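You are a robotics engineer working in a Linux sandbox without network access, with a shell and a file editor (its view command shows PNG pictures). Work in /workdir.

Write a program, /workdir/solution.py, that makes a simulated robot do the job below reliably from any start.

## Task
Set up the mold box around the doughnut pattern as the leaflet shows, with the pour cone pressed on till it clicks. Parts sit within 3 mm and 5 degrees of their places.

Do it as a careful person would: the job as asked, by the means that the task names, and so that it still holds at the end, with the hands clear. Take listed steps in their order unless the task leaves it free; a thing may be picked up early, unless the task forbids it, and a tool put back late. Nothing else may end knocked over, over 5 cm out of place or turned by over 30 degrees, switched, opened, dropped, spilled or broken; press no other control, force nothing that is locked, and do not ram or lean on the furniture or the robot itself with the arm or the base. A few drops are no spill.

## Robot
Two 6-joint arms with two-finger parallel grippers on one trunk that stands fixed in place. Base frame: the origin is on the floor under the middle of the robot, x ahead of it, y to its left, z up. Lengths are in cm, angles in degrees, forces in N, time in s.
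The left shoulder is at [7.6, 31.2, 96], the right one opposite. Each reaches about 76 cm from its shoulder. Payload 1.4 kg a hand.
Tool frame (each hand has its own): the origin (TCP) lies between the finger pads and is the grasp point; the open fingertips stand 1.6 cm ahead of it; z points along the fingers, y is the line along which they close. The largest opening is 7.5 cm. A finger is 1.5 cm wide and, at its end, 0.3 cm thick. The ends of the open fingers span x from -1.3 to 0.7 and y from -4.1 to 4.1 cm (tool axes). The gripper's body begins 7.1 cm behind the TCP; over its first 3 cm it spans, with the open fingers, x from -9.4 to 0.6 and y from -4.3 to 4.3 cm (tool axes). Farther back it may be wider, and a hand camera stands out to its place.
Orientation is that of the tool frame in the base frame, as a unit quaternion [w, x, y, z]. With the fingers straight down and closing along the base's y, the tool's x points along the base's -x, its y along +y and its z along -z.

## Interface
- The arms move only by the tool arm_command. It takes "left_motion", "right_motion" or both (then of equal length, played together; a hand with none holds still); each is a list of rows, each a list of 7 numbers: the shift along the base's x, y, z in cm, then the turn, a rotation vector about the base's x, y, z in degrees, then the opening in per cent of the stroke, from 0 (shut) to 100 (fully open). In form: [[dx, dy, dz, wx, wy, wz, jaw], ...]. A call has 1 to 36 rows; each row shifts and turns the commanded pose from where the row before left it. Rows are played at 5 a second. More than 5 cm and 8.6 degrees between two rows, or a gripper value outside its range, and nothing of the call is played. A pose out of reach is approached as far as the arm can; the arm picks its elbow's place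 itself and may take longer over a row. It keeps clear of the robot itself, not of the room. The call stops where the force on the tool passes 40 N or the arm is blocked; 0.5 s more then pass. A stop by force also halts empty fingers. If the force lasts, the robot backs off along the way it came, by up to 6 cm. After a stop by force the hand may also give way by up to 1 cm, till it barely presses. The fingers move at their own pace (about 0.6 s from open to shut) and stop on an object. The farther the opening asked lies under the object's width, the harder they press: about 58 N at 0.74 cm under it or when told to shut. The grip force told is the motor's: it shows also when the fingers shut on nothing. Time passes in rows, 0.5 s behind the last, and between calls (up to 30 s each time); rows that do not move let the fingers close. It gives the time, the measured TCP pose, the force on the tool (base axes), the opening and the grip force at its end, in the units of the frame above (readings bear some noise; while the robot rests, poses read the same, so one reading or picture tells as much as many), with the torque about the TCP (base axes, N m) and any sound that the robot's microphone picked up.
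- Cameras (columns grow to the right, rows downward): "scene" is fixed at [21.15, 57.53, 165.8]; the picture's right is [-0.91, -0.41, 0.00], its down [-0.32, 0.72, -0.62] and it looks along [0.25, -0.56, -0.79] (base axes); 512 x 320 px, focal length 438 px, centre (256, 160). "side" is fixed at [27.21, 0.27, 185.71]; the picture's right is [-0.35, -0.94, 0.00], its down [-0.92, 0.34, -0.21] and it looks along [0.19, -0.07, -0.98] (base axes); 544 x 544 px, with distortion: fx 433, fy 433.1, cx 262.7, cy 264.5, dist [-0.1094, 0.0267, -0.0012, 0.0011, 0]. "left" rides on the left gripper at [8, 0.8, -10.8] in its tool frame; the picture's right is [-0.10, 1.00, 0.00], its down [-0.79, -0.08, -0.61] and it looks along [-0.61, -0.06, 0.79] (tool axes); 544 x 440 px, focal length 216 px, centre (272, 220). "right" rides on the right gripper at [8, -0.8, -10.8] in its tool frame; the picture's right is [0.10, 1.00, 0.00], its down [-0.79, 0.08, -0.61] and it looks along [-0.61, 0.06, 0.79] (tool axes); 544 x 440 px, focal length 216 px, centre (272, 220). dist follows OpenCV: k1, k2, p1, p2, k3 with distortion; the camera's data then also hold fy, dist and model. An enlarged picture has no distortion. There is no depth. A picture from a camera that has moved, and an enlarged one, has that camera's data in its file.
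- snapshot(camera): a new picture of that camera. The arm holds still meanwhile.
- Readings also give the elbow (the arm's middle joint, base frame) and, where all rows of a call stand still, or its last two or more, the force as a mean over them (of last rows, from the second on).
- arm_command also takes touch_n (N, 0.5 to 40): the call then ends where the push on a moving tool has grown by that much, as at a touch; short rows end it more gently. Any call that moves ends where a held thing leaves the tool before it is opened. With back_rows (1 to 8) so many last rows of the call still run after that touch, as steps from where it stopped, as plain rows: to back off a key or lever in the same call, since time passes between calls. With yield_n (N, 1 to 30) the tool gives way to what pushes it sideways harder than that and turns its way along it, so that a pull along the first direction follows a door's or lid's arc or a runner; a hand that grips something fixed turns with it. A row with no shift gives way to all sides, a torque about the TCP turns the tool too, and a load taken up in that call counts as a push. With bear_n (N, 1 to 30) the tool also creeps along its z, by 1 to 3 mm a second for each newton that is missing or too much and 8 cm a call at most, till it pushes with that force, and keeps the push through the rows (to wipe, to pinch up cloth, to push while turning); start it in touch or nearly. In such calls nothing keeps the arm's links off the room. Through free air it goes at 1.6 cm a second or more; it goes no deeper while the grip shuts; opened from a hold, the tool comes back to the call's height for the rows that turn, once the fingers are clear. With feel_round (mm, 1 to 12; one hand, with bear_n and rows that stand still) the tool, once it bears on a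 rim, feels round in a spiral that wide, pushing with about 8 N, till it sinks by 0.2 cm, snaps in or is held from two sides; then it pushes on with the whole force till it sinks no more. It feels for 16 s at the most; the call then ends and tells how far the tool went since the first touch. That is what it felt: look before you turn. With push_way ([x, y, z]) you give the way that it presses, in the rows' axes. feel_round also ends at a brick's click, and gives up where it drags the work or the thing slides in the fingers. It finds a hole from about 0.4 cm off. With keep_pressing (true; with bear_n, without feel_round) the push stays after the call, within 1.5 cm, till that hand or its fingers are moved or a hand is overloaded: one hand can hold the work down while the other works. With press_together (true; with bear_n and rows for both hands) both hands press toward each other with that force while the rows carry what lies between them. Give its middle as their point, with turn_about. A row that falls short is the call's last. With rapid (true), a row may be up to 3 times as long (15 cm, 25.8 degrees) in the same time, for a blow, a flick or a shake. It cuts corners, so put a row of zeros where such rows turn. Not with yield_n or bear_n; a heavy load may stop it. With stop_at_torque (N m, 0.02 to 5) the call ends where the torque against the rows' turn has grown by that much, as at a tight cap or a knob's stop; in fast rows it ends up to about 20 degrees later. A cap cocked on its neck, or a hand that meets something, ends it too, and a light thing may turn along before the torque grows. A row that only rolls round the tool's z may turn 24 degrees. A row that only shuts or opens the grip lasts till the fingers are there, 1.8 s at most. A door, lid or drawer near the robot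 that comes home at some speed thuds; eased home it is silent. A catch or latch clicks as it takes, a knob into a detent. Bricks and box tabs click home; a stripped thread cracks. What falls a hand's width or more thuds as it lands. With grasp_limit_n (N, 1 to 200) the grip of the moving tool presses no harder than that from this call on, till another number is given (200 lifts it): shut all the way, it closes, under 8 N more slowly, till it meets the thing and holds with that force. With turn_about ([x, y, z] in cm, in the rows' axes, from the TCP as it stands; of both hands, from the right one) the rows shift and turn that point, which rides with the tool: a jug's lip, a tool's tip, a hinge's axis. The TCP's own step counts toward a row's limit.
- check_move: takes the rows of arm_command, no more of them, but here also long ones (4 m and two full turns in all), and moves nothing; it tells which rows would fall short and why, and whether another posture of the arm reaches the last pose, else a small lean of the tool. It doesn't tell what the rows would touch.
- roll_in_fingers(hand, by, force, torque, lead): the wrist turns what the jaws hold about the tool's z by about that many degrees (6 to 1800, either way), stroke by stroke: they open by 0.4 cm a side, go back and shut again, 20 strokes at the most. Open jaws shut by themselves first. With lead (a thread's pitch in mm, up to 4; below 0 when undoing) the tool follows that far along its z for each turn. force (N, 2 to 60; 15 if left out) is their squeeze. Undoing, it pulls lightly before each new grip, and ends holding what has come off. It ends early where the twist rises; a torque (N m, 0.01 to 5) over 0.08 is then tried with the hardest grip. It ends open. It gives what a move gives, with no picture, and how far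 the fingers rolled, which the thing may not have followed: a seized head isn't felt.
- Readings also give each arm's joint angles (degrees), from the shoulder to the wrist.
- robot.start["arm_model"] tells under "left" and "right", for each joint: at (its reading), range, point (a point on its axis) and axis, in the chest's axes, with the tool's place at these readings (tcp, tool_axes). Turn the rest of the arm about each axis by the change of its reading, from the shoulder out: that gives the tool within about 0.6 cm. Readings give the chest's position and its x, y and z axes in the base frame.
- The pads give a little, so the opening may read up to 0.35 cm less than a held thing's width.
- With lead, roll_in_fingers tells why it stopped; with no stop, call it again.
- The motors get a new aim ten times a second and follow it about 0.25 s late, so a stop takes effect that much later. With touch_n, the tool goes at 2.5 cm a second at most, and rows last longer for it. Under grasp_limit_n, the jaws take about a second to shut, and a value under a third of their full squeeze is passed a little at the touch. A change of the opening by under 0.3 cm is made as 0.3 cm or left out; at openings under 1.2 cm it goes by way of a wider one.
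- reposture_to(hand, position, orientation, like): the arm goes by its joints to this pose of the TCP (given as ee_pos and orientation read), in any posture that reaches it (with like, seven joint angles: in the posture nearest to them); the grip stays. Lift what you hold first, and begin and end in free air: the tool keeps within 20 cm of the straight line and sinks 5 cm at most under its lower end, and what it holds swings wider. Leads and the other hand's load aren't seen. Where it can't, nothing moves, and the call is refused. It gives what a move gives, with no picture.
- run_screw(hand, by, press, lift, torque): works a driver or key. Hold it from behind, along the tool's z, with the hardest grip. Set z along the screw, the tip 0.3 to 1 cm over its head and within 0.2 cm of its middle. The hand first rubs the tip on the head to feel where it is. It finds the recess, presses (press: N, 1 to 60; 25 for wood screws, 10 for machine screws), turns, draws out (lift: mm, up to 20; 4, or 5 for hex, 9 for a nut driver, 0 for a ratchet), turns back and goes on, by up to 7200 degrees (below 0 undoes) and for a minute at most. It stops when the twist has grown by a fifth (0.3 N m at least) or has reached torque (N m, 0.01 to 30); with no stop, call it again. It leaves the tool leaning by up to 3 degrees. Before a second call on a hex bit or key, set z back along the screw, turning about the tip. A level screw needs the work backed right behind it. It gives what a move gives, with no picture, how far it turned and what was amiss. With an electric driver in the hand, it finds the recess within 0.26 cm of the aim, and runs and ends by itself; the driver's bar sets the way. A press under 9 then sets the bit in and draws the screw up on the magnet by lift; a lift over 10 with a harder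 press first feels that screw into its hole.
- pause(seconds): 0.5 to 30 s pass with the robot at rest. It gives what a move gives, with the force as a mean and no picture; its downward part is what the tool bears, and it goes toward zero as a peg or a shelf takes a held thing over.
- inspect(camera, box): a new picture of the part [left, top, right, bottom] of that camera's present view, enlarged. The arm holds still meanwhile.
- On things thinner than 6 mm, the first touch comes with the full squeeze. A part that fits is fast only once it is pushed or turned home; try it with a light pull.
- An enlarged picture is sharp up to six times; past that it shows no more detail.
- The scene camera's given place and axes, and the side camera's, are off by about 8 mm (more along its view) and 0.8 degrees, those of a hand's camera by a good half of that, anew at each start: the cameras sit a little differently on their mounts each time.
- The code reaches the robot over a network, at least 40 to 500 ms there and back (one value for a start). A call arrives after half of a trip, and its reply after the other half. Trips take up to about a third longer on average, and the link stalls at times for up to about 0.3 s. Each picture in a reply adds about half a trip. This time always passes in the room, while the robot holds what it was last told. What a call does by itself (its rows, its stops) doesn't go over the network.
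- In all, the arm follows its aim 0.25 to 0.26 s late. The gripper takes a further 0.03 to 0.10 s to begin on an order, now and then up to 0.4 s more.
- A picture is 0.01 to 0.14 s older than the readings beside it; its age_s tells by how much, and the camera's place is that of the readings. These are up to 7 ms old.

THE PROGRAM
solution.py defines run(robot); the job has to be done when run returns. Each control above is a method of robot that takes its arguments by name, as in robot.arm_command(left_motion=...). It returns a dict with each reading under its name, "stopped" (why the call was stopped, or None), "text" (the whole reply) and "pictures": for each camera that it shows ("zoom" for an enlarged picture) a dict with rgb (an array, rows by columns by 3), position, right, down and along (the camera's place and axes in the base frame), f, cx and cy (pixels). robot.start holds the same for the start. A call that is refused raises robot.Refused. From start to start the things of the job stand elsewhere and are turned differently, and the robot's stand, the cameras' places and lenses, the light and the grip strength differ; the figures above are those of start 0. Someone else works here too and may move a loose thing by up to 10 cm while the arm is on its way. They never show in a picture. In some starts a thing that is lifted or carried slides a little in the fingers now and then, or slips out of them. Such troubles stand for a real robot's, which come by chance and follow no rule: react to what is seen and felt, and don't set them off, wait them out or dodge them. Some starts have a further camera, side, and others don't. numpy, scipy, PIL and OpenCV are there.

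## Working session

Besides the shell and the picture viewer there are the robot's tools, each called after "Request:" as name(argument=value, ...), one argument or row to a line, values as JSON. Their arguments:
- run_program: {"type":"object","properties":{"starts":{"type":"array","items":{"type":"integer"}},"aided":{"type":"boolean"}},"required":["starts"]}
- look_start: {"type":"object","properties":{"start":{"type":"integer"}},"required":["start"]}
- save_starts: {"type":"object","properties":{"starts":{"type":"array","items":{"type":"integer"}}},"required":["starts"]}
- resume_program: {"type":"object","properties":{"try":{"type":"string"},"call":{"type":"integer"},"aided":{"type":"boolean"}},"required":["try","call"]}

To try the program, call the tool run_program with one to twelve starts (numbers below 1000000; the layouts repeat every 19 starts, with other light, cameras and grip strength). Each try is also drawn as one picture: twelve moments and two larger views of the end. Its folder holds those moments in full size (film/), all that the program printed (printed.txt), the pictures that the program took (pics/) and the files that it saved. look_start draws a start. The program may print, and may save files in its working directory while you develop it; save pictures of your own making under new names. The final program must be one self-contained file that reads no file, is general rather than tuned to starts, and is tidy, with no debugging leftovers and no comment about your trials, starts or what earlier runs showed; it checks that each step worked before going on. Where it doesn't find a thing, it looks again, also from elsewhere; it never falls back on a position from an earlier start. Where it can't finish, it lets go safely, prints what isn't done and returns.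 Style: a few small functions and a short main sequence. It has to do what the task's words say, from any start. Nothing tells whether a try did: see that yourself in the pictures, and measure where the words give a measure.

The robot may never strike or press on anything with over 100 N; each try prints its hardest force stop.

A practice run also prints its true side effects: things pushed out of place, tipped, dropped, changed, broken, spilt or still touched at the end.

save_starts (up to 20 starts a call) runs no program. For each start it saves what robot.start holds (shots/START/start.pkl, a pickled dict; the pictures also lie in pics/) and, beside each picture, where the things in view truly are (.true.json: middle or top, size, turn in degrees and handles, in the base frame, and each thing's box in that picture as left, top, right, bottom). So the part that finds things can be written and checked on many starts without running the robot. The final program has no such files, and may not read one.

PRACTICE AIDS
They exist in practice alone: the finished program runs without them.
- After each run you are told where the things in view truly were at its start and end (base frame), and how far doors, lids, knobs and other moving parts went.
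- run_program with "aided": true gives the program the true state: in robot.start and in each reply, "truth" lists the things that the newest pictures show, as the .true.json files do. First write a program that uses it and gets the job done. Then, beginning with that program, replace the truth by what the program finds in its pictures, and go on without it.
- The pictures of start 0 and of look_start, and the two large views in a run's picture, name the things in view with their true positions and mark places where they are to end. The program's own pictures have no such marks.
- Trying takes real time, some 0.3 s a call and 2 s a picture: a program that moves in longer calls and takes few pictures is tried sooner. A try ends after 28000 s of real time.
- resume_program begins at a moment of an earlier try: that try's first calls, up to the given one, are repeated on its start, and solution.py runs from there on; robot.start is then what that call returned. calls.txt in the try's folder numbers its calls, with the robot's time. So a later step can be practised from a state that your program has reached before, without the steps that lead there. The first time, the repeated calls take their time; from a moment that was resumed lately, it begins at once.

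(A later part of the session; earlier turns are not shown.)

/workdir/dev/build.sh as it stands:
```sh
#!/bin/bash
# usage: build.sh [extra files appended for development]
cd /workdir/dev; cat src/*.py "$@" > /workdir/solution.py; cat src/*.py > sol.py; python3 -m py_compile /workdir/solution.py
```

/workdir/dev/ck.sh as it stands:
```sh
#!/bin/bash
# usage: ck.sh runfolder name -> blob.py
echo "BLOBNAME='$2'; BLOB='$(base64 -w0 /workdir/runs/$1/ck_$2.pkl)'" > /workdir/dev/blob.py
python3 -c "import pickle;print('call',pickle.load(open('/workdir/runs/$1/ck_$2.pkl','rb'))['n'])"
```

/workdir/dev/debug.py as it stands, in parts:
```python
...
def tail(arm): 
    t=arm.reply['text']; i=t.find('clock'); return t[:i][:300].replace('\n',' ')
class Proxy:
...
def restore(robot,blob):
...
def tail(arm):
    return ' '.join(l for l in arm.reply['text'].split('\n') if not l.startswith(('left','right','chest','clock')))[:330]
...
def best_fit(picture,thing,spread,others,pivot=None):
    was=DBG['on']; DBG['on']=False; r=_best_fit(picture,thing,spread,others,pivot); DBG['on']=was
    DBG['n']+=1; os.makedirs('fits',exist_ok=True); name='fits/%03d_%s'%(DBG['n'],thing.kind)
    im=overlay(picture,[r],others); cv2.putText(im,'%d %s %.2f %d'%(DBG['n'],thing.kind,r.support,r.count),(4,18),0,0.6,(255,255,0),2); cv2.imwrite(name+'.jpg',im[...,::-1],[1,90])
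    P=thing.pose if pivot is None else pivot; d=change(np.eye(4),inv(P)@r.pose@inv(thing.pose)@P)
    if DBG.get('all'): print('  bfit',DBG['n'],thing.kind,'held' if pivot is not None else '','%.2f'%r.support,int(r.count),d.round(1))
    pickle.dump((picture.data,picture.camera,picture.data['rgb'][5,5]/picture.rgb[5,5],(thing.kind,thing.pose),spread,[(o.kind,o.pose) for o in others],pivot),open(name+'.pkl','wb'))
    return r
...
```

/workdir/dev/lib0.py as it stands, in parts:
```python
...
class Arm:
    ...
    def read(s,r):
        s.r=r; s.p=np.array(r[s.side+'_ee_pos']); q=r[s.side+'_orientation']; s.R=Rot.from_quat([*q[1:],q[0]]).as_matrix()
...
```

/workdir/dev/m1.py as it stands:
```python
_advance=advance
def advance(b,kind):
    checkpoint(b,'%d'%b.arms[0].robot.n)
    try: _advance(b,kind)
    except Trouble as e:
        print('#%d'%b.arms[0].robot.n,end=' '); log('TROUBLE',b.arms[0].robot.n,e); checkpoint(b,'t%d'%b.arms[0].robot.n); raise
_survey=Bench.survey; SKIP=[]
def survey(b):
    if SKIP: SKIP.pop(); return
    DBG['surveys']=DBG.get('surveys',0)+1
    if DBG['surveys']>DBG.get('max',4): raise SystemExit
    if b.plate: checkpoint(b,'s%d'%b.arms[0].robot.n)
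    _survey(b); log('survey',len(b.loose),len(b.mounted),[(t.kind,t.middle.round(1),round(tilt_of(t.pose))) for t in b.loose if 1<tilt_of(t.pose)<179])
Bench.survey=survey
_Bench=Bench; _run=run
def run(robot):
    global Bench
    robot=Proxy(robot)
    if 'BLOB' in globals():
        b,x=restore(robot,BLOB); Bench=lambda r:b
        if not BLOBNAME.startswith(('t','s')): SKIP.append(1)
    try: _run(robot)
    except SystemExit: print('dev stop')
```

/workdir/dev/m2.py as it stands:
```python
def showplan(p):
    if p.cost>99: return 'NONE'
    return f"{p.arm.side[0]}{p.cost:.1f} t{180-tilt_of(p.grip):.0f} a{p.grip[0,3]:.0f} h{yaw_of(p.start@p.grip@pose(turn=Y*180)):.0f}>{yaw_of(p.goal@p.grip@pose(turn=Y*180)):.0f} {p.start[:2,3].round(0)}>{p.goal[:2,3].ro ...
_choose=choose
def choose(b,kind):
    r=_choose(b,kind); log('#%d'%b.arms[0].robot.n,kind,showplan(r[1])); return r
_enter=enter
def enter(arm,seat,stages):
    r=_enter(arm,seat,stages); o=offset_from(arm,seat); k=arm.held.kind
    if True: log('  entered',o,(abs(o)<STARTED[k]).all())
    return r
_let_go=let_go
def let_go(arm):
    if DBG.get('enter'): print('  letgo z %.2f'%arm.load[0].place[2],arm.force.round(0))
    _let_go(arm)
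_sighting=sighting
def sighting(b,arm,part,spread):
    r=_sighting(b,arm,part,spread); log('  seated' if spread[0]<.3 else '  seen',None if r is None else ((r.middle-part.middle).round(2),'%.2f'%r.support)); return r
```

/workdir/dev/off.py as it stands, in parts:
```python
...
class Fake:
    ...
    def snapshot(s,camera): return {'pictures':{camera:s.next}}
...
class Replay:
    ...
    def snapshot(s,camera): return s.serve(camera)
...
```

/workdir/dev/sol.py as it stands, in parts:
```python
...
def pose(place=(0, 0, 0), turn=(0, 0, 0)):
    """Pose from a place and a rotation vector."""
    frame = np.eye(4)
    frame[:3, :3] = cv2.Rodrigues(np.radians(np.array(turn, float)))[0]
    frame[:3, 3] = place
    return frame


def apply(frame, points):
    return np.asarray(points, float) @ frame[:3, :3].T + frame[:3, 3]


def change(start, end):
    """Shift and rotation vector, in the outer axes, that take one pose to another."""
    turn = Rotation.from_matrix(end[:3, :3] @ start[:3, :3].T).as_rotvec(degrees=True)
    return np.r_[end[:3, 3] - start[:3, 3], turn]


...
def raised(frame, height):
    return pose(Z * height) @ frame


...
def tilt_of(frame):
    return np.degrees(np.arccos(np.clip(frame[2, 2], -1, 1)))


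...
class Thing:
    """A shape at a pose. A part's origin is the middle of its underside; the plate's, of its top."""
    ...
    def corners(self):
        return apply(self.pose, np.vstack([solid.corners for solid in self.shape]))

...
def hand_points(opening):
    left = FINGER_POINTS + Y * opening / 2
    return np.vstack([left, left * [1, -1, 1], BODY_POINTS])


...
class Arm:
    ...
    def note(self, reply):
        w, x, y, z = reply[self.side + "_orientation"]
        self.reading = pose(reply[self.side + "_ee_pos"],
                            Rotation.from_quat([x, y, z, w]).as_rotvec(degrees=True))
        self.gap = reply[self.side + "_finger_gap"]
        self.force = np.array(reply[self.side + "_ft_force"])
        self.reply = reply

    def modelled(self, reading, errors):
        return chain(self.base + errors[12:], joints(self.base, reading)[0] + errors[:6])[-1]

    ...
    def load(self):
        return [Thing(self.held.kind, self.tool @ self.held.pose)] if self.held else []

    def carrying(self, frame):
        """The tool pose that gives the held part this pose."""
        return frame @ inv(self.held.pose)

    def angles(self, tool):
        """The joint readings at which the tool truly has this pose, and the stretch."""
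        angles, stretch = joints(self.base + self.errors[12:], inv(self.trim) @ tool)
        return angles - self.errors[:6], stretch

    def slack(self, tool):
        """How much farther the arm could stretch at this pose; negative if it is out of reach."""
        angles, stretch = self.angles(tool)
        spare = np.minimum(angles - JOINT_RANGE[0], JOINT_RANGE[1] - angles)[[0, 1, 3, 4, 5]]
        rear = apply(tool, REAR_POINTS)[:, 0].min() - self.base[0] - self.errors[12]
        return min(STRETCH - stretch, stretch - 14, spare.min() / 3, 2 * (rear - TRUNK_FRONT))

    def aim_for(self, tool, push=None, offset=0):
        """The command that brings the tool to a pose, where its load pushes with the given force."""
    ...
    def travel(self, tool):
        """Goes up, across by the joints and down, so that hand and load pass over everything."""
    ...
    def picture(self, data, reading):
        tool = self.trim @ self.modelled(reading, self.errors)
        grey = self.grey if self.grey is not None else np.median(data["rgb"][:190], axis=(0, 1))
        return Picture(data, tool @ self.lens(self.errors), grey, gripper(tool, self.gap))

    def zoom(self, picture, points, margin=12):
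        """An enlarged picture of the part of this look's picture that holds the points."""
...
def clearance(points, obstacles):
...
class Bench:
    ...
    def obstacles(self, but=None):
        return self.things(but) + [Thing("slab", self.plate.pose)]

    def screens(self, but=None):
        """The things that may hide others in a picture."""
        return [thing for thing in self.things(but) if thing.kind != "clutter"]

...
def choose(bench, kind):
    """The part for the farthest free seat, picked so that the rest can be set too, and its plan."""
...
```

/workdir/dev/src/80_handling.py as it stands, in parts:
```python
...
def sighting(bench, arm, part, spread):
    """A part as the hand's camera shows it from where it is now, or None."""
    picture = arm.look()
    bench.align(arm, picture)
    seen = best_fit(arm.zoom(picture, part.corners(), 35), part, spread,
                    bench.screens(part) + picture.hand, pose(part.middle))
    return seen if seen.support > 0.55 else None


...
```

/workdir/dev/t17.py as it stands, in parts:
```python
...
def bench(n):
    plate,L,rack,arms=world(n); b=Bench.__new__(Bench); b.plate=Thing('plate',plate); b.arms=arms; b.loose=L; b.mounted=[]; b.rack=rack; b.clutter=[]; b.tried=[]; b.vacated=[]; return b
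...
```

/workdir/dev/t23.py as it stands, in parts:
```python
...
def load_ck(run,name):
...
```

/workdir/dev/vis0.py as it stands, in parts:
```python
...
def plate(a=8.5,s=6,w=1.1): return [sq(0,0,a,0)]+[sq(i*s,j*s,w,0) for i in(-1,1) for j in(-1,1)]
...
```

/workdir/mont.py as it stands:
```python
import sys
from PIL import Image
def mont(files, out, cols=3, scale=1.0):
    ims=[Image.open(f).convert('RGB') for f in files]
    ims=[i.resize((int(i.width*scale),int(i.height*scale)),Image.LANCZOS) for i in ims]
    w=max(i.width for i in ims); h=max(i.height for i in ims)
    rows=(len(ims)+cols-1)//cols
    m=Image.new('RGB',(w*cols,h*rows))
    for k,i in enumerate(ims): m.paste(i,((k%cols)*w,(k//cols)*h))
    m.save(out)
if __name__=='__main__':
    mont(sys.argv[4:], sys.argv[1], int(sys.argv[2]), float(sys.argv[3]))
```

View /workdir/pics/m.png

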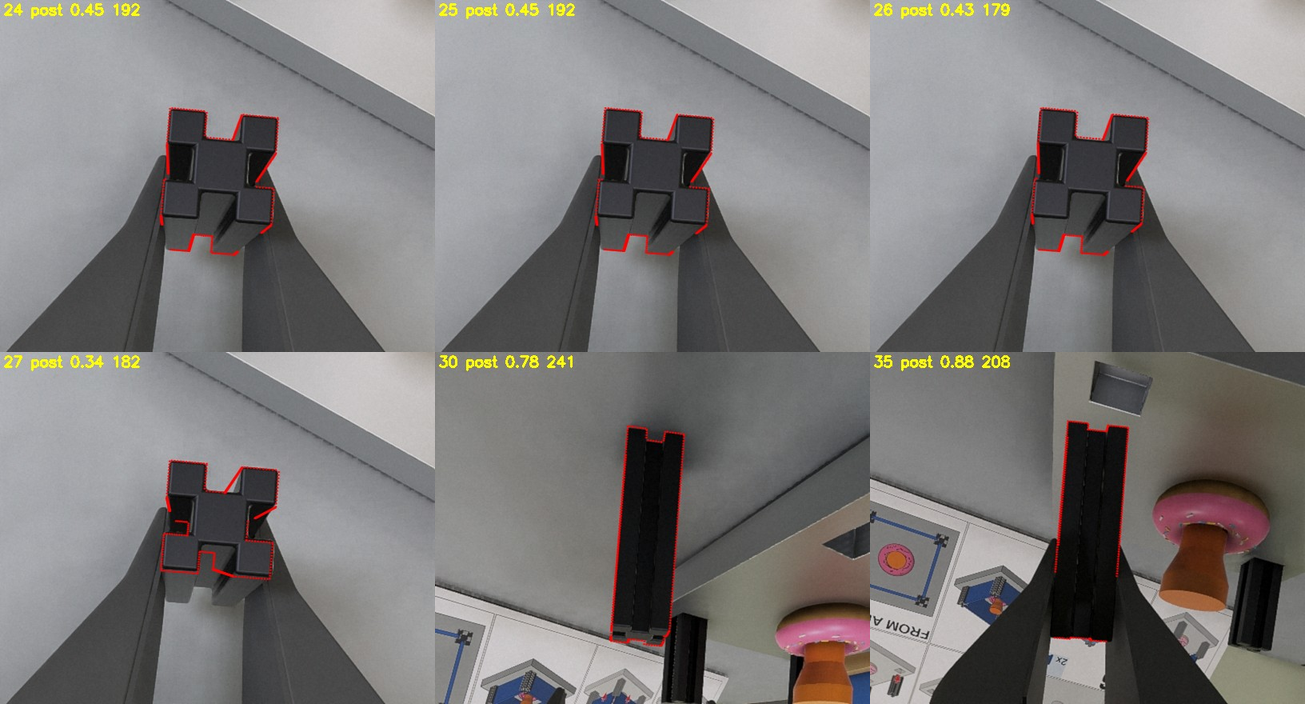

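```bash
cd /workdir/dev; python3 - <<'E'
p='src/80_handling.py'; s=open(p).read()
s=s.replace("""    seen = best_fit(arm.zoom(picture, part.corners(), 35), part, spread,
                    bench.screens(part) + picture.hand, pose(part.middle))
""","""    hiding = bench.screens(part) + picture.hand + [Thing("slab", raised(bench.plate.pose, -0.2))]
    seen = best_fit(arm.zoom(picture, part.corners(), 35), part, spread, hiding, pose(part.middle))
""")
open(p,'w').write(s)
p='m1.py'; s=open(p).read()
s=s.replace("""    if 'BLOB' in globals():
""","""    if 'BLOBS' in globals():
        import base64
        def gap(item):
            d=pickle.loads(base64.b64decode(item[1])); return sum(norm(a['reading'][:3,3]-robot.start[a['side']+'_ee_pos']) for a in d['arms'])
        BLOBNAME,BLOB=min(BLOBS,key=gap)
""")
open(p,'w').write(s)
open('ck.sh','w').write('''#!/bin/bash
# usage: ck.sh run:name ... -> blob.py
echo "BLOBS=[" > /workdir/dev/blob.py
for a in "$@"; do r=${a%:*}; n=${a#*:}
echo "('$n','$(base64 -w0 /workdir/runs/$r/ck_$n.pkl)')," >> /workdir/dev/blob.py
python3 -c "import pickle;print('$r call',pickle.load(open('/workdir/runs/$r/ck_$n.pkl','rb'))['n'])"
done
echo "]" >> /workdir/dev/blob.py
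''')
E
./ck.sh 035_start54:t172 035_start50:t180 035_start55:t176; ./build.sh debug.py m2.py blob.py m1.py
```

```text
035_start54 call 172
035_start50 call 180
035_start55 call 176
```

Request:
resume_program(
  try="035_start50",
  call=180,
)

```text
start 50: the program ran to its end; ended at 1473 s after 366 calls; force stops 0; side effects: none; picture: runs/040_start50/film.png
truly, at the start (base frame, cm): doughnut pattern middle [57.8, -14.4, 74.9], turned 176.0 degrees; corner post middle [41.5, -18.9, 77.5], turned -42.0 degrees; corner post middle [47.7, -17.8, 77.5], turned -126.0 degrees; corner post middle [54.2, -24.2, 77.5], turned -134.0 degrees; corner post middle [33.5, -18.8, 77.5], turned 49.0 degrees; mold panel middle [57.3, 23.7, 77.3], turned -27.0 degrees; mold panel middle [55.7, 20.5, 77.3], turned -27.0 degrees; mold panel middle [54.0, 17.3, 77.3], turned -27.0 degrees; mold panel middle [52.4, 14.0, 77.3], turned -27.0 degrees; pour cone middle [31.0, -6.0, 75.8], turned -99.0 degrees; letter c block middle [36.8, -48.5, 75.6], turned -90.0 degrees; letter a block middle [36.8, -41.0, 75.6], turned -90.0 degrees; display sign middle [44.8, 56.2, 83.5], turned 180.0 degrees; letter t block middle [45.3, -48.5, 75.6], turned -90.0 degrees; letter m block middle [45.3, -41.0, 75.6], turned -90.0 degrees; sign rest middle [44.8, 56.5, 75.0], turned -90.0 degrees
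truly, at the end (base frame, cm): doughnut pattern middle [47.9, 0.5, 77.1], turned -166.0 degrees; corner post middle [41.7, 6.5, 78.3], turned 0.0 degrees; corner post middle [53.8, -5.5, 78.3], turned -180.0 degrees; corner post middle [41.8, -5.5, 78.3], turned -179.0 degrees; corner post middle [53.7, 6.5, 78.3], turned 90.0 degrees; mold panel middle [41.7, 0.5, 79.0], turned -90.0 degrees; mold panel middle [47.7, 6.5, 79.0], turned 0.0 degrees; mold panel middle [47.8, -5.6, 79.0], turned 0.0 degrees; mold panel middle [53.7, 0.6, 79.0], turned -90.0 degrees; pour cone middle [47.7, 0.5, 79.8], turned 57.0 degrees; letter a block middle [36.8, -41.0, 75.6], turned -90.0 degrees; letter c block middle [36.8, -48.5, 75.6], turned -90.0 degrees; display sign middle [44.8, 56.2, 83.5], turned 180.0 degrees; letter m block middle [45.3, -41.0, 75.6], turned -90.0 degrees; letter t block middle [45.3, -48.5, 75.6], turned -90.0 degrees; sign rest middle [44.8, 56.5, 75.0], turned -90.0 degrees
The mold box is set up.
```

Request:
resume_program(
  try="035_start55",
  call=176,
)

```text
start 55: the program ran to its end; ended at 1693 s after 426 calls; force stops 1, the hardest at 48 N; side effects: none; picture: runs/041_start55/film.png
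truly, at the start (base frame, cm): doughnut pattern middle [50.2, -15.2, 74.9], turned -172.0 degrees; corner post middle [66.6, 2.5, 77.5], turned 157.0 degrees; corner post middle [63.1, 17.6, 77.5], turned 38.0 degrees; corner post middle [43.2, -15.4, 77.5], turned -112.0 degrees; corner post middle [40.1, -21.3, 77.5], turned 128.0 degrees; mold panel middle [49.2, 30.5, 77.3], turned 29.0 degrees; mold panel middle [50.9, 27.4, 77.3], turned 29.0 degrees; mold panel middle [52.6, 24.2, 77.3], turned 29.0 degrees; mold panel middle [54.4, 21.1, 77.3], turned 29.0 degrees; pour cone middle [58.2, -15.4, 75.8], turned -82.0 degrees; letter c block middle [41.8, -43.5, 75.6], turned -90.0 degrees; letter a block middle [41.8, -36.0, 75.6], turned -90.0 degrees; letter t block middle [50.3, -43.5, 75.6], turned -90.0 degrees; letter m block middle [50.3, -36.0, 75.6], turned -90.0 degrees; display sign middle [49.8, 61.2, 83.5], turned 180.0 degrees; tube lid middle [40.8, 71.0, 74.7], turned 180.0 degrees
truly, at the end (base frame, cm): doughnut pattern middle [40.7, -10.0, 77.1], turned -119.0 degrees; corner post middle [43.1, -18.0, 78.3], turned 153.0 degrees; corner post middle [38.5, -13.6, 77.2], turned 110.0 degrees; corner post middle [48.6, -7.4, 78.3], turned -118.0 degrees; corner post middle [32.5, -12.5, 78.3], turned -28.0 degrees; mold panel middle [49.2, 30.6, 77.3], turned 29.0 degrees; mold panel middle [50.9, 27.4, 77.3], turned 29.0 degrees; mold panel middle [52.6, 24.3, 77.3], turned 29.0 degrees; mold panel middle [54.4, 21.1, 77.3], turned 29.0 degrees; pour cone middle [40.5, -9.9, 79.8], turned -90.0 degrees; letter c block middle [41.8, -43.5, 75.6], turned -90.0 degrees; letter a block middle [41.8, -36.0, 75.6], turned -90.0 degrees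; letter t block middle [50.3, -43.5, 75.6], turned -90.0 degrees; display sign middle [49.8, 61.2, 83.5], turned 180.0 degrees; letter m block middle [50.3, -36.0, 75.6], turned -90.0 degrees; slotted block middle [51.8, 25.8, 74.8], turned -61.0 degrees
#263 Setback: the post slipped out of the fingers.
#407 Setback: the post is not where it was.
#500 Setback: the left arm was stopped on its way.
#601 Setback: the post is not where it was.
dev stop
```

```bash
cd /workdir/runs; cat 040_start50/log.txt | head -30; echo; cat 041_start55/log.txt; grep -n -i -E "stopped|thud|click|snap|sound" 041_start55/replies.txt | cut -c1-250 | head -20
```

```text
survey 9 1 [('cone', array([30.8, -9.3, 75.4]), 79)]
#248 cone r4.7 t65 a-1 h-81>29 [30. -8.]>[48.  2.]
  seen (array([0.04, 0.08, 0.01]), '0.97')
  seen (array([-0.01, -0.01,  0.03]), '0.97')
  entered [0.02 0.02 0.51] True
#279 post l0.6 t45 a0 h-37>-1 [ 34. -18.]>[54.  8.]
  seen (array([0.06, 0.28, 0.2 ]), '0.93')
  seen (array([-0.03,  0.01,  0.15]), '0.92')
  entered [0.07 0.3  0.57] True
  seated (array([-0.01,  0.  ,  0.03]), '0.87')
#310 post r1.2 t35 a0 h54>-1 [ 48. -17.]>[54. -4.]
  seen (array([0.02, 0.08, 0.05]), '0.87')
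  seen (array([0.02, 0.  , 0.04]), '0.93')
  entered [ 0.09 -0.37  0.36] True
  seated (array([-0.01, -0.03, -0.01]), '0.87')
#341 post l0.4 t50 a0 h-39>-1 [ 42. -18.]>[42.  8.]
  seen (array([0.01, 0.12, 0.17]), '0.91')
  seen (array([0.04, 0.02, 0.  ]), '0.78')
  entered [-0.01  0.16  0.83] True
  seated (array([-0.01,  0.01, -0.07]), '0.81')
#368 post r0.7 t50 a0 h50>-1 [ 54. -23.]>[42. -4.]
  seen (array([0.04, 0.03, 0.16]), '0.90')
  seen (array([0.03, 0.01, 0.16]), '0.88')
  entered [-0.23  0.14  0.53] True
  seated (array([-0.  , -0.01, -0.07]), '0.75')
#398 panel l1.9 t40 a0 h-28>-91 [53. 15.]>[54.  2.]
  seen (array([ 0.04, -0.09,  0.02]), '0.92')
  seen (array([-0.01, -0.01,  0.03]), '0.91')
  entered [-0.35 -0.06  4.61] True
  seated (array([0.01, 0.01, 0.  ]), '0.93')

survey 7 3 [('post', array([59.7, 20.5, 75.9]), 106)]
#250 post l0.3 t50 a0 h-54>0 [ 39. -20.]>[57. 13.]
  seen (array([-0.14, -0.2 ,  0.5 ]), '0.85')
  seen (array([-0.02,  0.  ,  0.02]), '0.85')
TROUBLE 263 the post slipped out of the fingers
survey 7 3 [('post', array([ 36.2, -11.7,  75. ]), 90), ('post', array([59.8, 20.6, 75.7]), 103)]
#337 post l0.7 t40 a0 h-19>0 [ 42. -14.]>[57. 13.]
  seen (array([-0.04, -0.32,  0.21]), '0.96')
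  seen (array([0.01, 0.05, 0.14]), '0.93')
  entered [-0.09  0.25  0.37] True
  seated (array([ 0.  ,  0.  , -0.02]), '0.88')
#367 post l3.3 t65 a-1 h-169>0 [ 40. -11.]>[45.  1.]
  seen (array([-0.13, -0.18,  0.54]), '0.78')
  seen (array([-0.05, -0.03,  0.02]), '0.91')
  entered [-0.09  0.2   0.49] True
  seated (array([0.01, 0.03, 0.03]), '0.96')
#400 post l7.5 t128 a-1 h-26>-30 [57. 22.]>[ 33. -10.] RELAY
  seen (array([ 0.24, -0.06, -0.01]), '0.72')
  seen None
TROUBLE 407 the post is not where it was
survey 5 5 [('post', array([59.6, 20.6, 75.7]), 78)]
#484 post l9.7 t128 a-1 h-35>-30 [57. 23.]>[ 33. -10.] RELAY
  seen (array([ 0.58, -0.02, -0.1 ]), '0.86')
  seen (array([ 0.12,  0.12, -0.03]), '0.84')
TROUBLE 500 the left arm was stopped on its way
survey 5 5 []
#597 post l0.6 t45 a0 h-27>0 [ 31. -11.]>[45. 13.]
  seen None
TROUBLE 601 the post is not where it was
1534:stopped in row 5 (left hand): the held thing left the tool; the commanded pose is now the measured one
5605:stopped in row 22 (left hand): the force on the tool passed its limit at 48 N (the readings are from after the stop); the commanded pose is now the measured one
```

View /workdir/runs/041_start55/film.png

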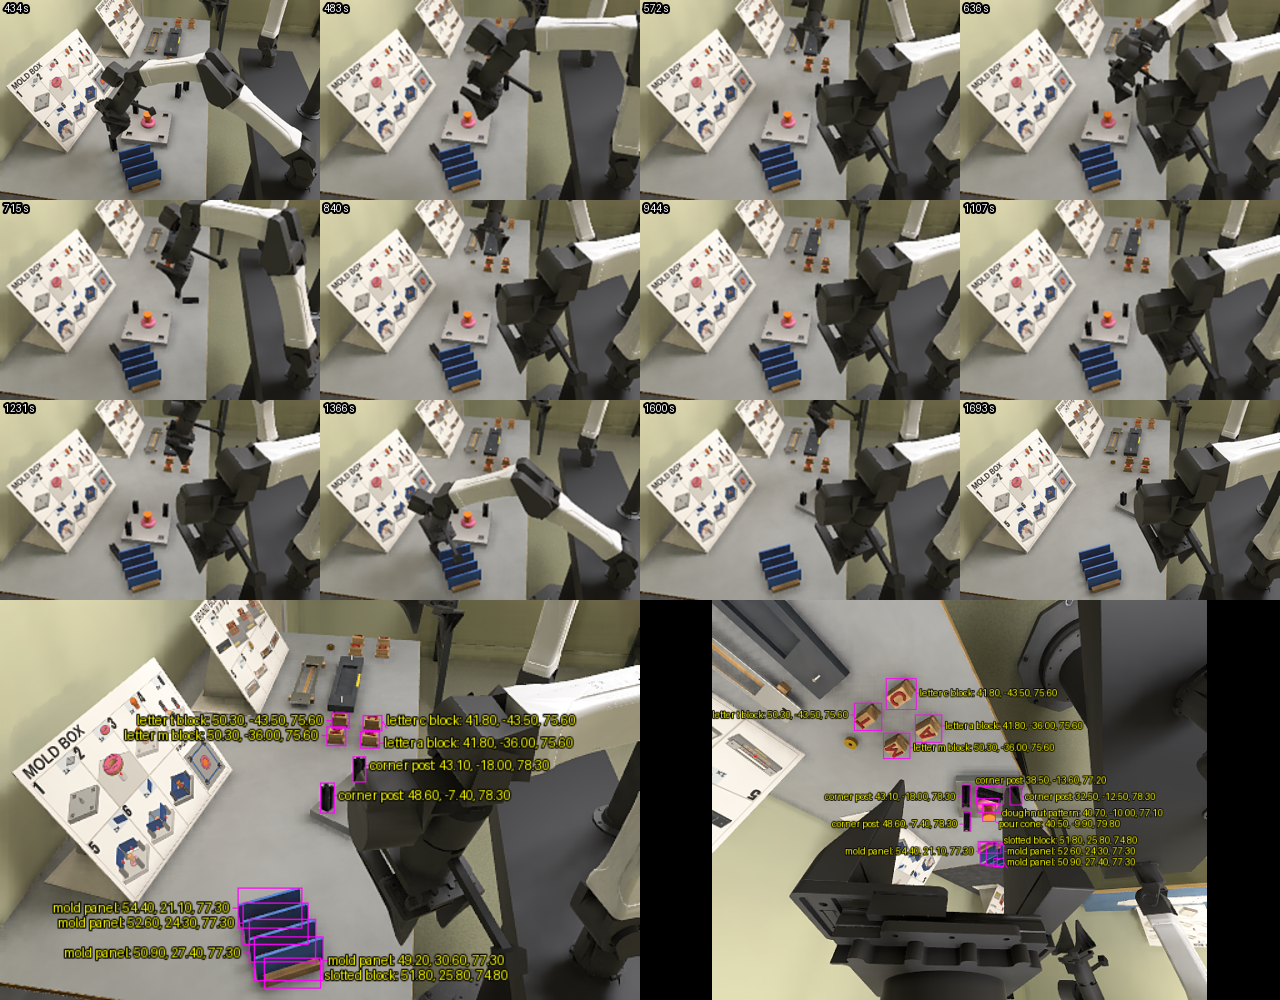

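```bash
cd /workdir/runs/041_start55; cat ../../dev/rep.py; python3 ../../dev/rep.py 041_start55 490 503 left; grep -n -A12 -E "^--- (499|500) " replies.txt | cut -c1-400
```

```text
import re,sys
t=open(f'/workdir/runs/{sys.argv[1]}/replies.txt').read().split('--- '); lo,hi=int(sys.argv[2]),int(sys.argv[3]); S=sys.argv[4] if len(sys.argv)>4 else 'right'
for b in t[1:]:
    n=int(b.split()[0])
    g=lambda k:re.search(k+r': (.*)',b).group(1)
    if lo<=n<=hi: print(n,g('clock'),g(S+'_ee_pos'),g(S+'_finger_gap'),g(S+'_gripper_force'),g(S+'_ft_force'),' '.join(l for l in b.split('\n')[1:] if not l.startswith(('left','right','chest','clock')))[:150])
490 1361.8 [61.73, 19.56, 79.67] 3.82 0.0 [-6.4, 0.6, 0.3] 
493 1366.3 [61.21, 19.96, 79.49] 3.82 0.0 [-1.4, -0.1, -0.8] 
494 1369.8 [61.56, 19.94, 79.51] 3.82 0.0 [3.5, -0.3, -1.1] 
495 1373.3 [61.57, 19.89, 79.3] 3.82 0.2 [2.0, -1.2, -1.7] 
496 1374.9 [62.79, 20.05, 76.51] 3.82 0.3 [-5.3, 1.4, 0.7] 
497 1377.6 [62.14, 20.0, 76.05] 3.82 0.0 [2.9, -0.7, -0.9] 
498 1378.9 [62.15, 19.97, 76.02] 1.91 60.3 [2.3, -0.8, 0.6] 
499 1380.5 [61.72, 20.16, 78.25] 1.91 60.0 [5.5, -0.4, -2.8] 
500 1385.4 [39.99, -7.33, 81.85] 1.91 60.0 [-3.9, 7.6, -0.2] stops so far: 1, the hardest at 48 N stopped in row 22 (left hand): the force on the tool passed its limit at 48 N (the readings are from after the st
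501 1387.1 [39.75, -7.59, 83.6] 1.91 59.9 [-1.2, 1.1, -2.1] stops so far: 1, the hardest at 48 N 
502 1390.3 [38.85, -13.28, 78.46] 1.91 59.9 [-5.6, 1.4, 7.0] stops so far: 1, the hardest at 48 N 
503 1391.3 [38.84, -13.62, 78.03] 1.91 59.9 [-7.4, 1.9, 17.0] stops so far: 1, the hardest at 48 N 
5562:--- 499 arm_command
5563-clock: 1380.5
5564-left_ee_pos: [61.72, 20.16, 78.25]
5565-left_orientation: [0.173, 0.378, 0.903, -0.11]
5566-left_ft_force: [5.5, -0.4, -2.8]
5567-left_wrist_torque: [0.01, 0.02, -0.01]
5568-left_finger_gap: 1.91
5569-left_gripper_force: 60.0
5570-left_joint angles: [7.5, 79.2, 0.0, 21.5, 62.9, 72.8, -35.4]
5571-left_elbow: [33.69, 26.41, 101.01]
5572-right_ee_pos: [30.07, -42.59, 101.48]
5573-right_orientation: [0.119, -0.46, 0.879, 0.037]
5574-right_ft_force: [0.4, -0.3, 0.4]
--
5583:--- 500 arm_command
5584-clock: 1385.4
5585-left_ee_pos: [39.99, -7.33, 81.85]
5586-left_orientation: [0.312, 0.229, 0.921, 0.046]
5587-left_ft_force: [-3.9, 7.6, -0.2]
5588-left_wrist_torque: [-0.04, 0.03, 0.15]
5589-left_finger_gap: 1.91
5590-left_gripper_force: 60.0
5591-left_joint angles: [54.6, 45.2, 0.0, 82.8, 25.9, 116.8, 20.4]
5592-left_elbow: [17.98, 13.12, 114.6]
5593-right_ee_pos: [30.09, -42.62, 101.48]
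5594-right_orientation: [0.119, -0.46, 0.879, 0.036]
5595-right_ft_force: [0.4, 0.1, -1.5]
```

```bash
cd /workdir/runs/041_start55; grep -n -E "^(49[89]|50[0-3])\b" calls.txt | cut -c1-1500; ls pics | tail -130 | head -40 | tr '\n' ' '; ls
```

```text
498:498 1378.9 s arm_command
499:499 1380.5 s arm_command
500:500 1385.4 s arm_command
501:501 1387.1 s arm_command
502:502 1390.3 s arm_command
503:503 1391.3 s arm_command
379_right.json 379_right.png 384_right.json 384_right.png 389_right.json 389_right.png 393_left.json 393_left.png 394_zoom.json 394_zoom.png 397_left.json 397_left.png 398_zoom.json 398_zoom.png 405_left.json 405_left.png 410_left.json 410_left.png 411_zoom.json 411_zoom.png 420_left.json 420_left.png 421_zoom.json 421_zoom.png 424_left.json 424_left.png 425_zoom.json 425_zoom.png 427_left.json 427_left.png 428_zoom.json 428_zoom.png 437_left.json 437_left.png 443_left.json 443_left.png 444_zoom.json 444_zoom.png 454_left.json 454_left.png calls.txt
ck_250.pkl
ck_337.pkl
ck_367.pkl
ck_400.pkl
ck_484.pkl
ck_597.pkl
ck_s176.pkl
ck_s264.pkl
ck_s408.pkl
ck_s516.pkl
ck_t263.pkl
ck_t407.pkl
ck_t500.pkl
ck_t601.pkl
film
film.png
fits
log.txt
pics
printed.txt
replies.txt
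sends.pkl
solution.py
```

```bash
cd /workdir/dev; cat t23.py; cat > t28.py <<'E'
from t23 import *
b=load_ck('041_start55','t500'); a=b.arms[0]
S=pickle.load(open('/workdir/runs/041_start55/sends.pkl','rb'))
for s in S:
    if norm(s[3][:3,3]-[61.72,20.16,78.25])<.05: a.reading=s[3]; a.aim=s[2]
print(a.held.pose, a.jaw, a.tool, a.trim)
b0=load_ck('041_start55','484'); part,p=choose(b0,'post')
goal=a.carrying(raised(p.goal,3))
def mv(*tools,pace=3):
    here=a.tool; pts=np.vstack([hand_points(a.gap),a.held.corners()])
    for t in tools:
        aim=a.aim_for(t); true=a.trim@a.modelled(aim,a.errors)
        print(t[:3,3],'tilt %.0f'%(180-tilt_of(t)),'slack %.1f'%a.slack(t),'aim',aim[:3,3],a.angles(t)[0].round(0),'low %.1f'%apply(true,pts)[:,2].min(),'clear %.1f'%clearance(apply(true,pts),b.obstacles()))
    return True
a.move=mv; a.travel(goal)
E
python3 t28.py
```

```text
from off import *
def load_ck(run,name):
    d=pickle.load(open(f'/workdir/runs/{run}/ck_{name}.pkl','rb')); b=Bench.__new__(Bench)
    b.plate=Thing('plate',d['plate']); b.arms=[]
    for k in('loose','mounted','fixtures'): setattr(b,k,[Thing(*t) for t in d[k]])
    b.rack,*b.clutter=b.fixtures
    b.tried=[]; b.vacated=d.get('vacated',[])
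    for f in d['arms']:
        a=Arm.__new__(Arm); a.__dict__.update(f); a.held=a.held and Thing(*a.held); b.arms.append(a)
    return b
def pic_of(a,f):
    d=json.load(open(f+'.json')); d['rgb']=cv2.imread(f+'.png')[...,::-1].copy(); a.reading=camera_of(d)@inv(a.mount); return a.picture(d,a.reading)
if __name__=='__main__':
    b=load_ck('035_start55','t176'); a=b.arms[0]; a.gap=3.8; P=[t for t in b.loose if t.kind=='post'][0]
    for f in [sorted(glob.glob('/workdir/runs/035_start55/pics/*_left.png'))[-1]]+sorted(glob.glob('/workdir/runs/037_start55/pics/*_left.png')):
        p=pic_of(a,f[:-4]); r=best_fit(p,P,[.6,.6,.5,.7,.7,8],p.hand,pose(P.corners().mean(0)))
        print(joints(a.base,a.reading)[0],'believed in tool',apply(inv(a.tool),P.place+5.2*Z),'seen',apply(inv(a.tool),r.place+5.2*Z),'%.2f'%r.support)
[[ 0.61  0.   -0.79  2.14]
 [ 0.    1.    0.    0.  ]
 [ 0.79  0.    0.61 -0.88]
 [ 0.    0.    0.    1.  ]] 0 [[-0.62  0.73  0.29 58.93]
 [ 0.65  0.69 -0.33 21.47]
 [-0.44 -0.01 -0.9  78.71]
 [ 0.    0.    0.    1.  ]] [[ 1.    0.01  0.   -1.41]
 [-0.01  1.   -0.    0.97]
 [-0.    0.    1.   -0.02]
 [ 0.    0.    0.    1.  ]]
[57.6  21.65 86.06] tilt 26 slack -0.0 aim [60.13 20.39 85.59] [-7. 70.  9. 84. 17. 35.] low 83.5 clear 2.0
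[55.72 13.6  86.11] tilt 25 slack 0.6 aim [58.38 12.59 85.6 ] [-17.  65.  19.  76.  11.  24.] low 83.5 clear 1.8
[52.33  5.95 86.05] tilt 26 slack 1.8 aim [55.18  5.16 85.48] [-26.  60.  31.  68.   5.  13.] low 83.5 clear 1.7
[47.58 -0.95 85.85] tilt 29 slack 3.4 aim [50.66 -1.57 85.21] [-36.  54.  42.  58.  -2.   2.] low 83.5 clear 2.0
[41.69 -6.77 85.52] tilt 33 slack 5.6 aim [45.02 -7.29 84.79] [-45.  49.  54.  49.  -8.  -9.] low 83.5 clear 2.0
[ 34.96 -11.27  85.09] tilt 38 slack 8.3 aim [ 38.55 -11.75  84.25] [-55.  44.  66.  39. -15. -21.] low 83.5 clear 2.0
[ 34.96 -11.27  78.61] tilt 38 slack 9.3 aim [ 38.61 -11.83  77.73] [-55.  50.  70.  29. -15. -21.] low 77.0 clear 2.0
```

```bash
cd /workdir/dev; cat > t29.py <<'E'
from off import *
import sys,re
S=pickle.load(open(f'/workdir/runs/{sys.argv[1]}/sends.pkl','rb'))
for i,s in enumerate(S):
    if int(sys.argv[2])<=i<=int(sys.argv[3]): print(i,s[0][0],s[3][:3,3],'aim-read',change(s[3],s[2]).round(1),'sag',s[7].round(1))
E
python3 t29.py 041_start55 0 999 | grep " l " | sed -n '120,200p' | grep -n -B22 -A6 "39.99"; grep -c "out of reach" ../runs/041_start55/replies.txt; grep -v -E "^(left|right|chest|clock|---|$)" ../runs/041_start55/replies.txt | sort | uniq -c | sort -rn | cut -c1-300| head
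```

```text
7-190 l [ 36.62  22.95 101.18] aim-read [-0.1  0.1 -0.1  0.4  0.2 -0. ] sag [0. 0. 0. 0. 0. 0.]
8-191 l [ 36.44  22.98 101.05] aim-read [ 0.1  0.1 -0.1  0.2  0.1 -0. ] sag [-0.   0.   0.3 -0.1 -0.2 -0. ]
9-192 l [ 36.61  23.01 101.08] aim-read [-0.   0.1 -0.2 -0.   0.1  0.1] sag [ 0.1  0.1  0.2 -0.1 -0.2  0.1]
10-193 l [48.91  8.25 89.35] aim-read [ 0.2 -0.  -0.2  0.  -0.2 -0.5] sag [0. 0. 0. 0. 0. 0.]
11-194 l [49.19  8.09 89.36] aim-read [-0.1  0.1 -0.2  0.3  0.  -0. ] sag [0. 0. 0. 0. 0. 0.]
12-195 l [48.96  8.26 89.08] aim-read [ 0.   0.1 -0.1  0.2 -0.1  0.2] sag [ 0.  -0.1  0.5 -0.2 -0.2  0.1]
13-196 l [49.    8.21 89.12] aim-read [ 0.   0.1 -0.1  0.3 -0.1  0. ] sag [-0.  -0.   0.4 -0.4 -0.3  0. ]
14-197 l [48.97  8.32 89.66] aim-read [-0.   0.1 -0.2  0.4  0.6  0.4] sag [0. 0. 0. 0. 0. 0.]
15-198 l [48.89  8.37 89.65] aim-read [ 0.1  0.1 -0.2  0.2  0.2  0. ] sag [0. 0. 0. 0. 0. 0.]
16-199 l [48.99  8.52 89.44] aim-read [ 0.   0.  -0.2  0.1  0.1 -0.2] sag [ 0.1  0.3 -0.2  0.1 -0.   0.1]
17-200 l [48.99  8.26 89.29] aim-read [-0.   0.2 -0.1  0.2  0.1 -0. ] sag [ 0.   0.2  0.1 -0.2 -0.   0.2]
18-201 l [ 30.78  38.98 100.81] aim-read [-0.   0.1 -0.  -0.2  0.1 -0.1] sag [0. 0. 0. 0. 0. 0.]
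19-232 l [60.81 19.61 81.3 ] aim-read [ 0.1  0.2 -0.7  0.2  0.1  0.4] sag [0. 0. 0. 0. 0. 0.]
20-233 l [61.78 19.62 79.89] aim-read [-0.1  0.  -0.3  0.3  0.6 -0.1] sag [0. 0. 0. 0. 0. 0.]
21-234 l [61.73 19.56 79.67] aim-read [-0.2  0.2 -0.3  0.3  0.7 -0. ] sag [-0.   0.5 -0.5  0.5 -0.2  0.1]
22-235 l [61.21 19.96 79.49] aim-read [ 0.2  0.1 -0.   0.1 -0.8 -0.1] sag [ 0.1  0.7 -0.7  0.8 -0.2  0.1]
23-236 l [61.56 19.94 79.51] aim-read [ 0.2  0.1 -0.   0.1 -0.5 -0. ] sag [ 0.1  0.9 -1.2  0.3 -0.1  0.3]
24-237 l [61.57 19.89 79.3 ] aim-read [ 0.2  0.2  0.2 -0.  -0.7  0.1] sag [ 0.1  1.1 -1.7  0.6 -0.1  0.2]
25-238 l [62.79 20.05 76.51] aim-read [-0.6 -0.  -0.5 -0.   1.7 -0. ] sag [ 0.2  1.2 -2.2  0.9 -0.   0.1]
26-239 l [62.14 20.   76.05] aim-read [ 0.1  0.  -0.1  0.1 -0.4 -0. ] sag [ 0.2  1.2 -2.2  0.9 -0.   0.1]
27-240 l [62.15 19.97 76.02] aim-read [ 0.1  0.1 -0.  -0.1 -0.3 -0. ] sag [ 0.2  1.2 -2.2  0.9 -0.   0.1]
28-241 l [61.72 20.16 78.25] aim-read [ 0.2  0.1  0.2  0.1 -0.7  0. ] sag [ 0.2  1.2 -2.2  0.9 -0.   0.1]
29:242 l [39.99 -7.33 81.85] aim-read [0. 0. 0. 0. 0. 0.] sag [0. 0. 0. 0. 0. 0.]
30-243 l [39.75 -7.59 83.6 ] aim-read [ 0.2  0.3  0.3  0.2 -0.7  0.7] sag [0. 0. 0. 0. 0. 0.]
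31-244 l [ 38.85 -13.28  78.46] aim-read [ 0.1  1.8 -0.8  3.6 -2.2  1.3] sag [0. 0. 0. 0. 0. 0.]
32-245 l [ 38.84 -13.62  78.03] aim-read [ 0.2  2.2 -1.3  4.5 -2.2  1.4] sag [0. 0. 0. 0. 0. 0.]
33-246 l [ 38.87 -13.75  78.04] aim-read [ 0.1  2.3 -1.3  4.6 -2.2  1. ] sag [0. 0. 0. 0. 0. 0.]
34-247 l [ 38.98 -13.78  78.08] aim-read [ 0.2  2.5 -1.2  5.  -2.2  1.6] sag [ 0.1 -0.5  0.5 -0.3 -0.5  0.5]
35-248 l [ 38.93 -13.76  78.18] aim-read [ 0.3  3.  -1.2  6.1 -2.5  2.4] sag [ 0.3 -0.9  1.   0.1 -1.   1. ]
1
     83 stops so far: 1, the hardest at 48 N
      1 stopped in row 5 (left hand): the held thing left the tool; the commanded pose is now the measured one
      1 stopped in row 22 (left hand): the force on the tool passed its limit at 48 N (the readings are from after the stop); the commanded pose is now the measured one
```

```bash
cd /workdir/runs/041_start55; ls fits | grep jpg | tr '\n' ' '; ls pics | grep png | tail -32 | tr '\n' ' '
```

```text
001_plate.jpg 002_post.jpg 003_plate.jpg 004_post.jpg 005_plate.jpg 006_post.jpg 007_plate.jpg 008_post.jpg 009_plate.jpg 010_plate.jpg 011_post.jpg 012_plate.jpg 013_post.jpg 014_plate.jpg 015_post.jpg 016_plate.jpg 017_post.jpg 018_plate.jpg 019_plate.jpg 020_post.jpg 021_plate.jpg 022_post.jpg 023_plate.jpg 024_post.jpg 025_plate.jpg 026_post.jpg 027_plate.jpg 028_post.jpg 029_plate.jpg 030_post.jpg 031_plate.jpg 032_plate.jpg 033_post.jpg 034_post.jpg 035_post.jpg 036_plate.jpg 037_post.jpg 509_right.png 514_right.png 519_right.png 523_right.png 528_right.png 534_right.png 538_right.png 543_right.png 546_left.png 547_zoom.png 550_left.png 551_zoom.png 567_left.png 568_zoom.png 582_left.png 587_left.png 592_left.png 597_left.png 602_left.png 607_left.png 613_left.png 618_left.png 624_right.png 629_right.png 634_right.png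 640_right.png 645_right.png 650_right.png 655_right.png 660_right.png 664_left.png 665_zoom.png 
```

```bash
cd /workdir/runs/041_start55; python3 /workdir/mont.py /workdir/pics/m.png 3 0.8 fits/024_post.jpg fits/026_post.jpg fits/028_post.jpg fits/030_post.jpg fits/033_post.jpg pics/567_left.png
```

```text
(no output)
```

View /workdir/pics/m.png

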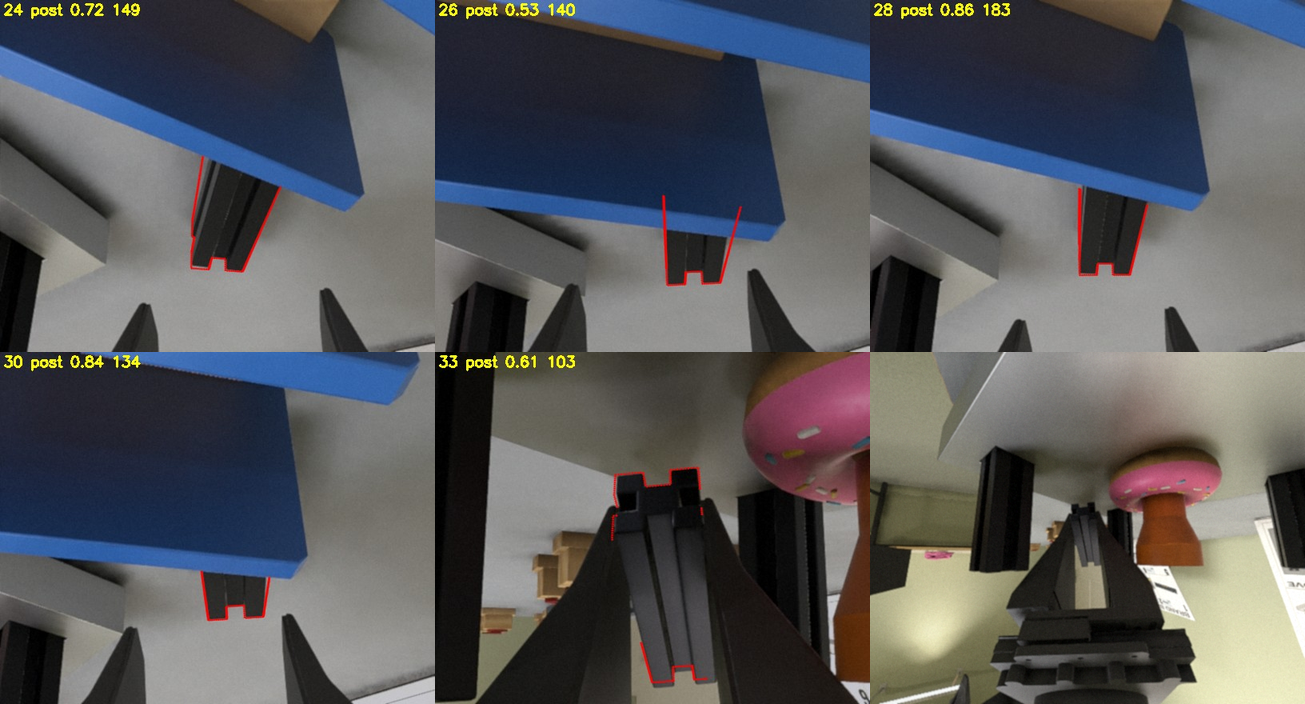

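```bash
cd /workdir/runs/041_start55; grep -n "out of reach" replies.txt | cut -c1-600; sed -n '5583,5612p' replies.txt | cut -c1-600; grep -h -v -E "^(left|right)_|^(chest|clock|---|$|stops so)" ../03*/replies.txt | sed -E 's/[0-9.]+/N/g' | sort | uniq -c | sort -rn | cut -c1-330 | head -20
```

```text
5896:left hand out of reach, approached as far as the arm can: row 1 (row 1: the arm can't take that pose from this posture; short by 1.1 cm and 0.0 degrees)
--- 500 arm_command
clock: 1385.4
left_ee_pos: [39.99, -7.33, 81.85]
left_orientation: [0.312, 0.229, 0.921, 0.046]
left_ft_force: [-3.9, 7.6, -0.2]
left_wrist_torque: [-0.04, 0.03, 0.15]
left_finger_gap: 1.91
left_gripper_force: 60.0
left_joint angles: [54.6, 45.2, 0.0, 82.8, 25.9, 116.8, 20.4]
left_elbow: [17.98, 13.12, 114.6]
right_ee_pos: [30.09, -42.62, 101.48]
right_orientation: [0.119, -0.46, 0.879, 0.036]
right_ft_force: [0.4, 0.1, -1.5]
right_wrist_torque: [0.01, -0.02, 0.01]
right_finger_gap: 7.49
right_gripper_force: 0.1
right_joint angles: [-26.9, -2.4, 0.0, 97.8, 80.0, 76.5, -81.6]
right_elbow: [6.79, -30.4, 122.38]
left joints allow a turn about the tool's z of: [140.0, -100.0]
chest position: [-0.01, 0.02, 95.99]
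chest axes: [[1.0, 0.0, 0.0], [0.0, 1.0, -0.0001], [0.0, 0.0001, 1.0]]
stops so far: 1, the hardest at 48 N
stopped in row 22 (left hand): the force on the tool passed its limit at 48 N (the readings are from after the stop); the commanded pose is now the measured one
--- 501 arm_command
clock: 1387.1
left_ee_pos: [39.75, -7.59, 83.6]
left_orientation: [0.307, 0.234, 0.922, 0.041]
left_ft_force: [-1.2, 1.1, -2.1]
left_wrist_torque: [0.1, 0.01, -0.02]
left_finger_gap: 1.91
   3038 left joints allow a turn about the tool's z of: [N, -N]
   2217 right joints allow a turn about the tool's z of: [N, -N]
     17 left joints allow a turn about the tool's z of: [N, N]
     16 heard: snap
      6 right hand out of reach, approached as far as the arm can: row N (row N: the arm would meet the robot's body; short by N cm and N degrees)
      3 left hand out of reach, approached as far as the arm can: row N (row N: joint N at its end (N is at the shoulder); short by N cm and N degrees)
      2 stopped in row N (right hand): the held thing left the tool; the commanded pose is now the measured one
      1 stopped in row N (right hand): the force on the tool passed its limit at N N (the readings are from after the stop); the commanded pose is now the measured one
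      1 stopped in row N (left hand): the held thing left the tool; the commanded pose is now the measured one
```

```bash
cd /workdir/dev; ./ck.sh 041_start55:t500; python3 - <<'E'
import pickle,numpy as np
from t23 import *
b0=load_ck('041_start55','484'); part,p=choose(b0,'post')
S=pickle.load(open('/workdir/runs/041_start55/sends.pkl','rb')); s=S[241]
open('p1.py','w').write(f'''
def run(robot):
    robot=Proxy(robot); b,x=restore(robot,BLOBS[0][1]); a=b.arms[0]; a.note(robot.start); a.aim=np.array({s[2].tolist()})
    goal=a.carrying(raised(np.array({p.goal.tolist()}),3))
    real=a.send
    def send(aims,pace):
        for k in range(0,12,2):
            real(aims[k:k+2],pace,rest=0); print(k+2,a.aim[:3,3],a.reading[:3,3],a.force,tail(a)[:0]); robot.snapshot(camera='scene'); robot.snapshot(camera='left')
        return True
    a.send=send; a.travel(goal)
''')
E
./build.sh debug.py blob.py p1.py
```

```text
041_start55 call 500
```

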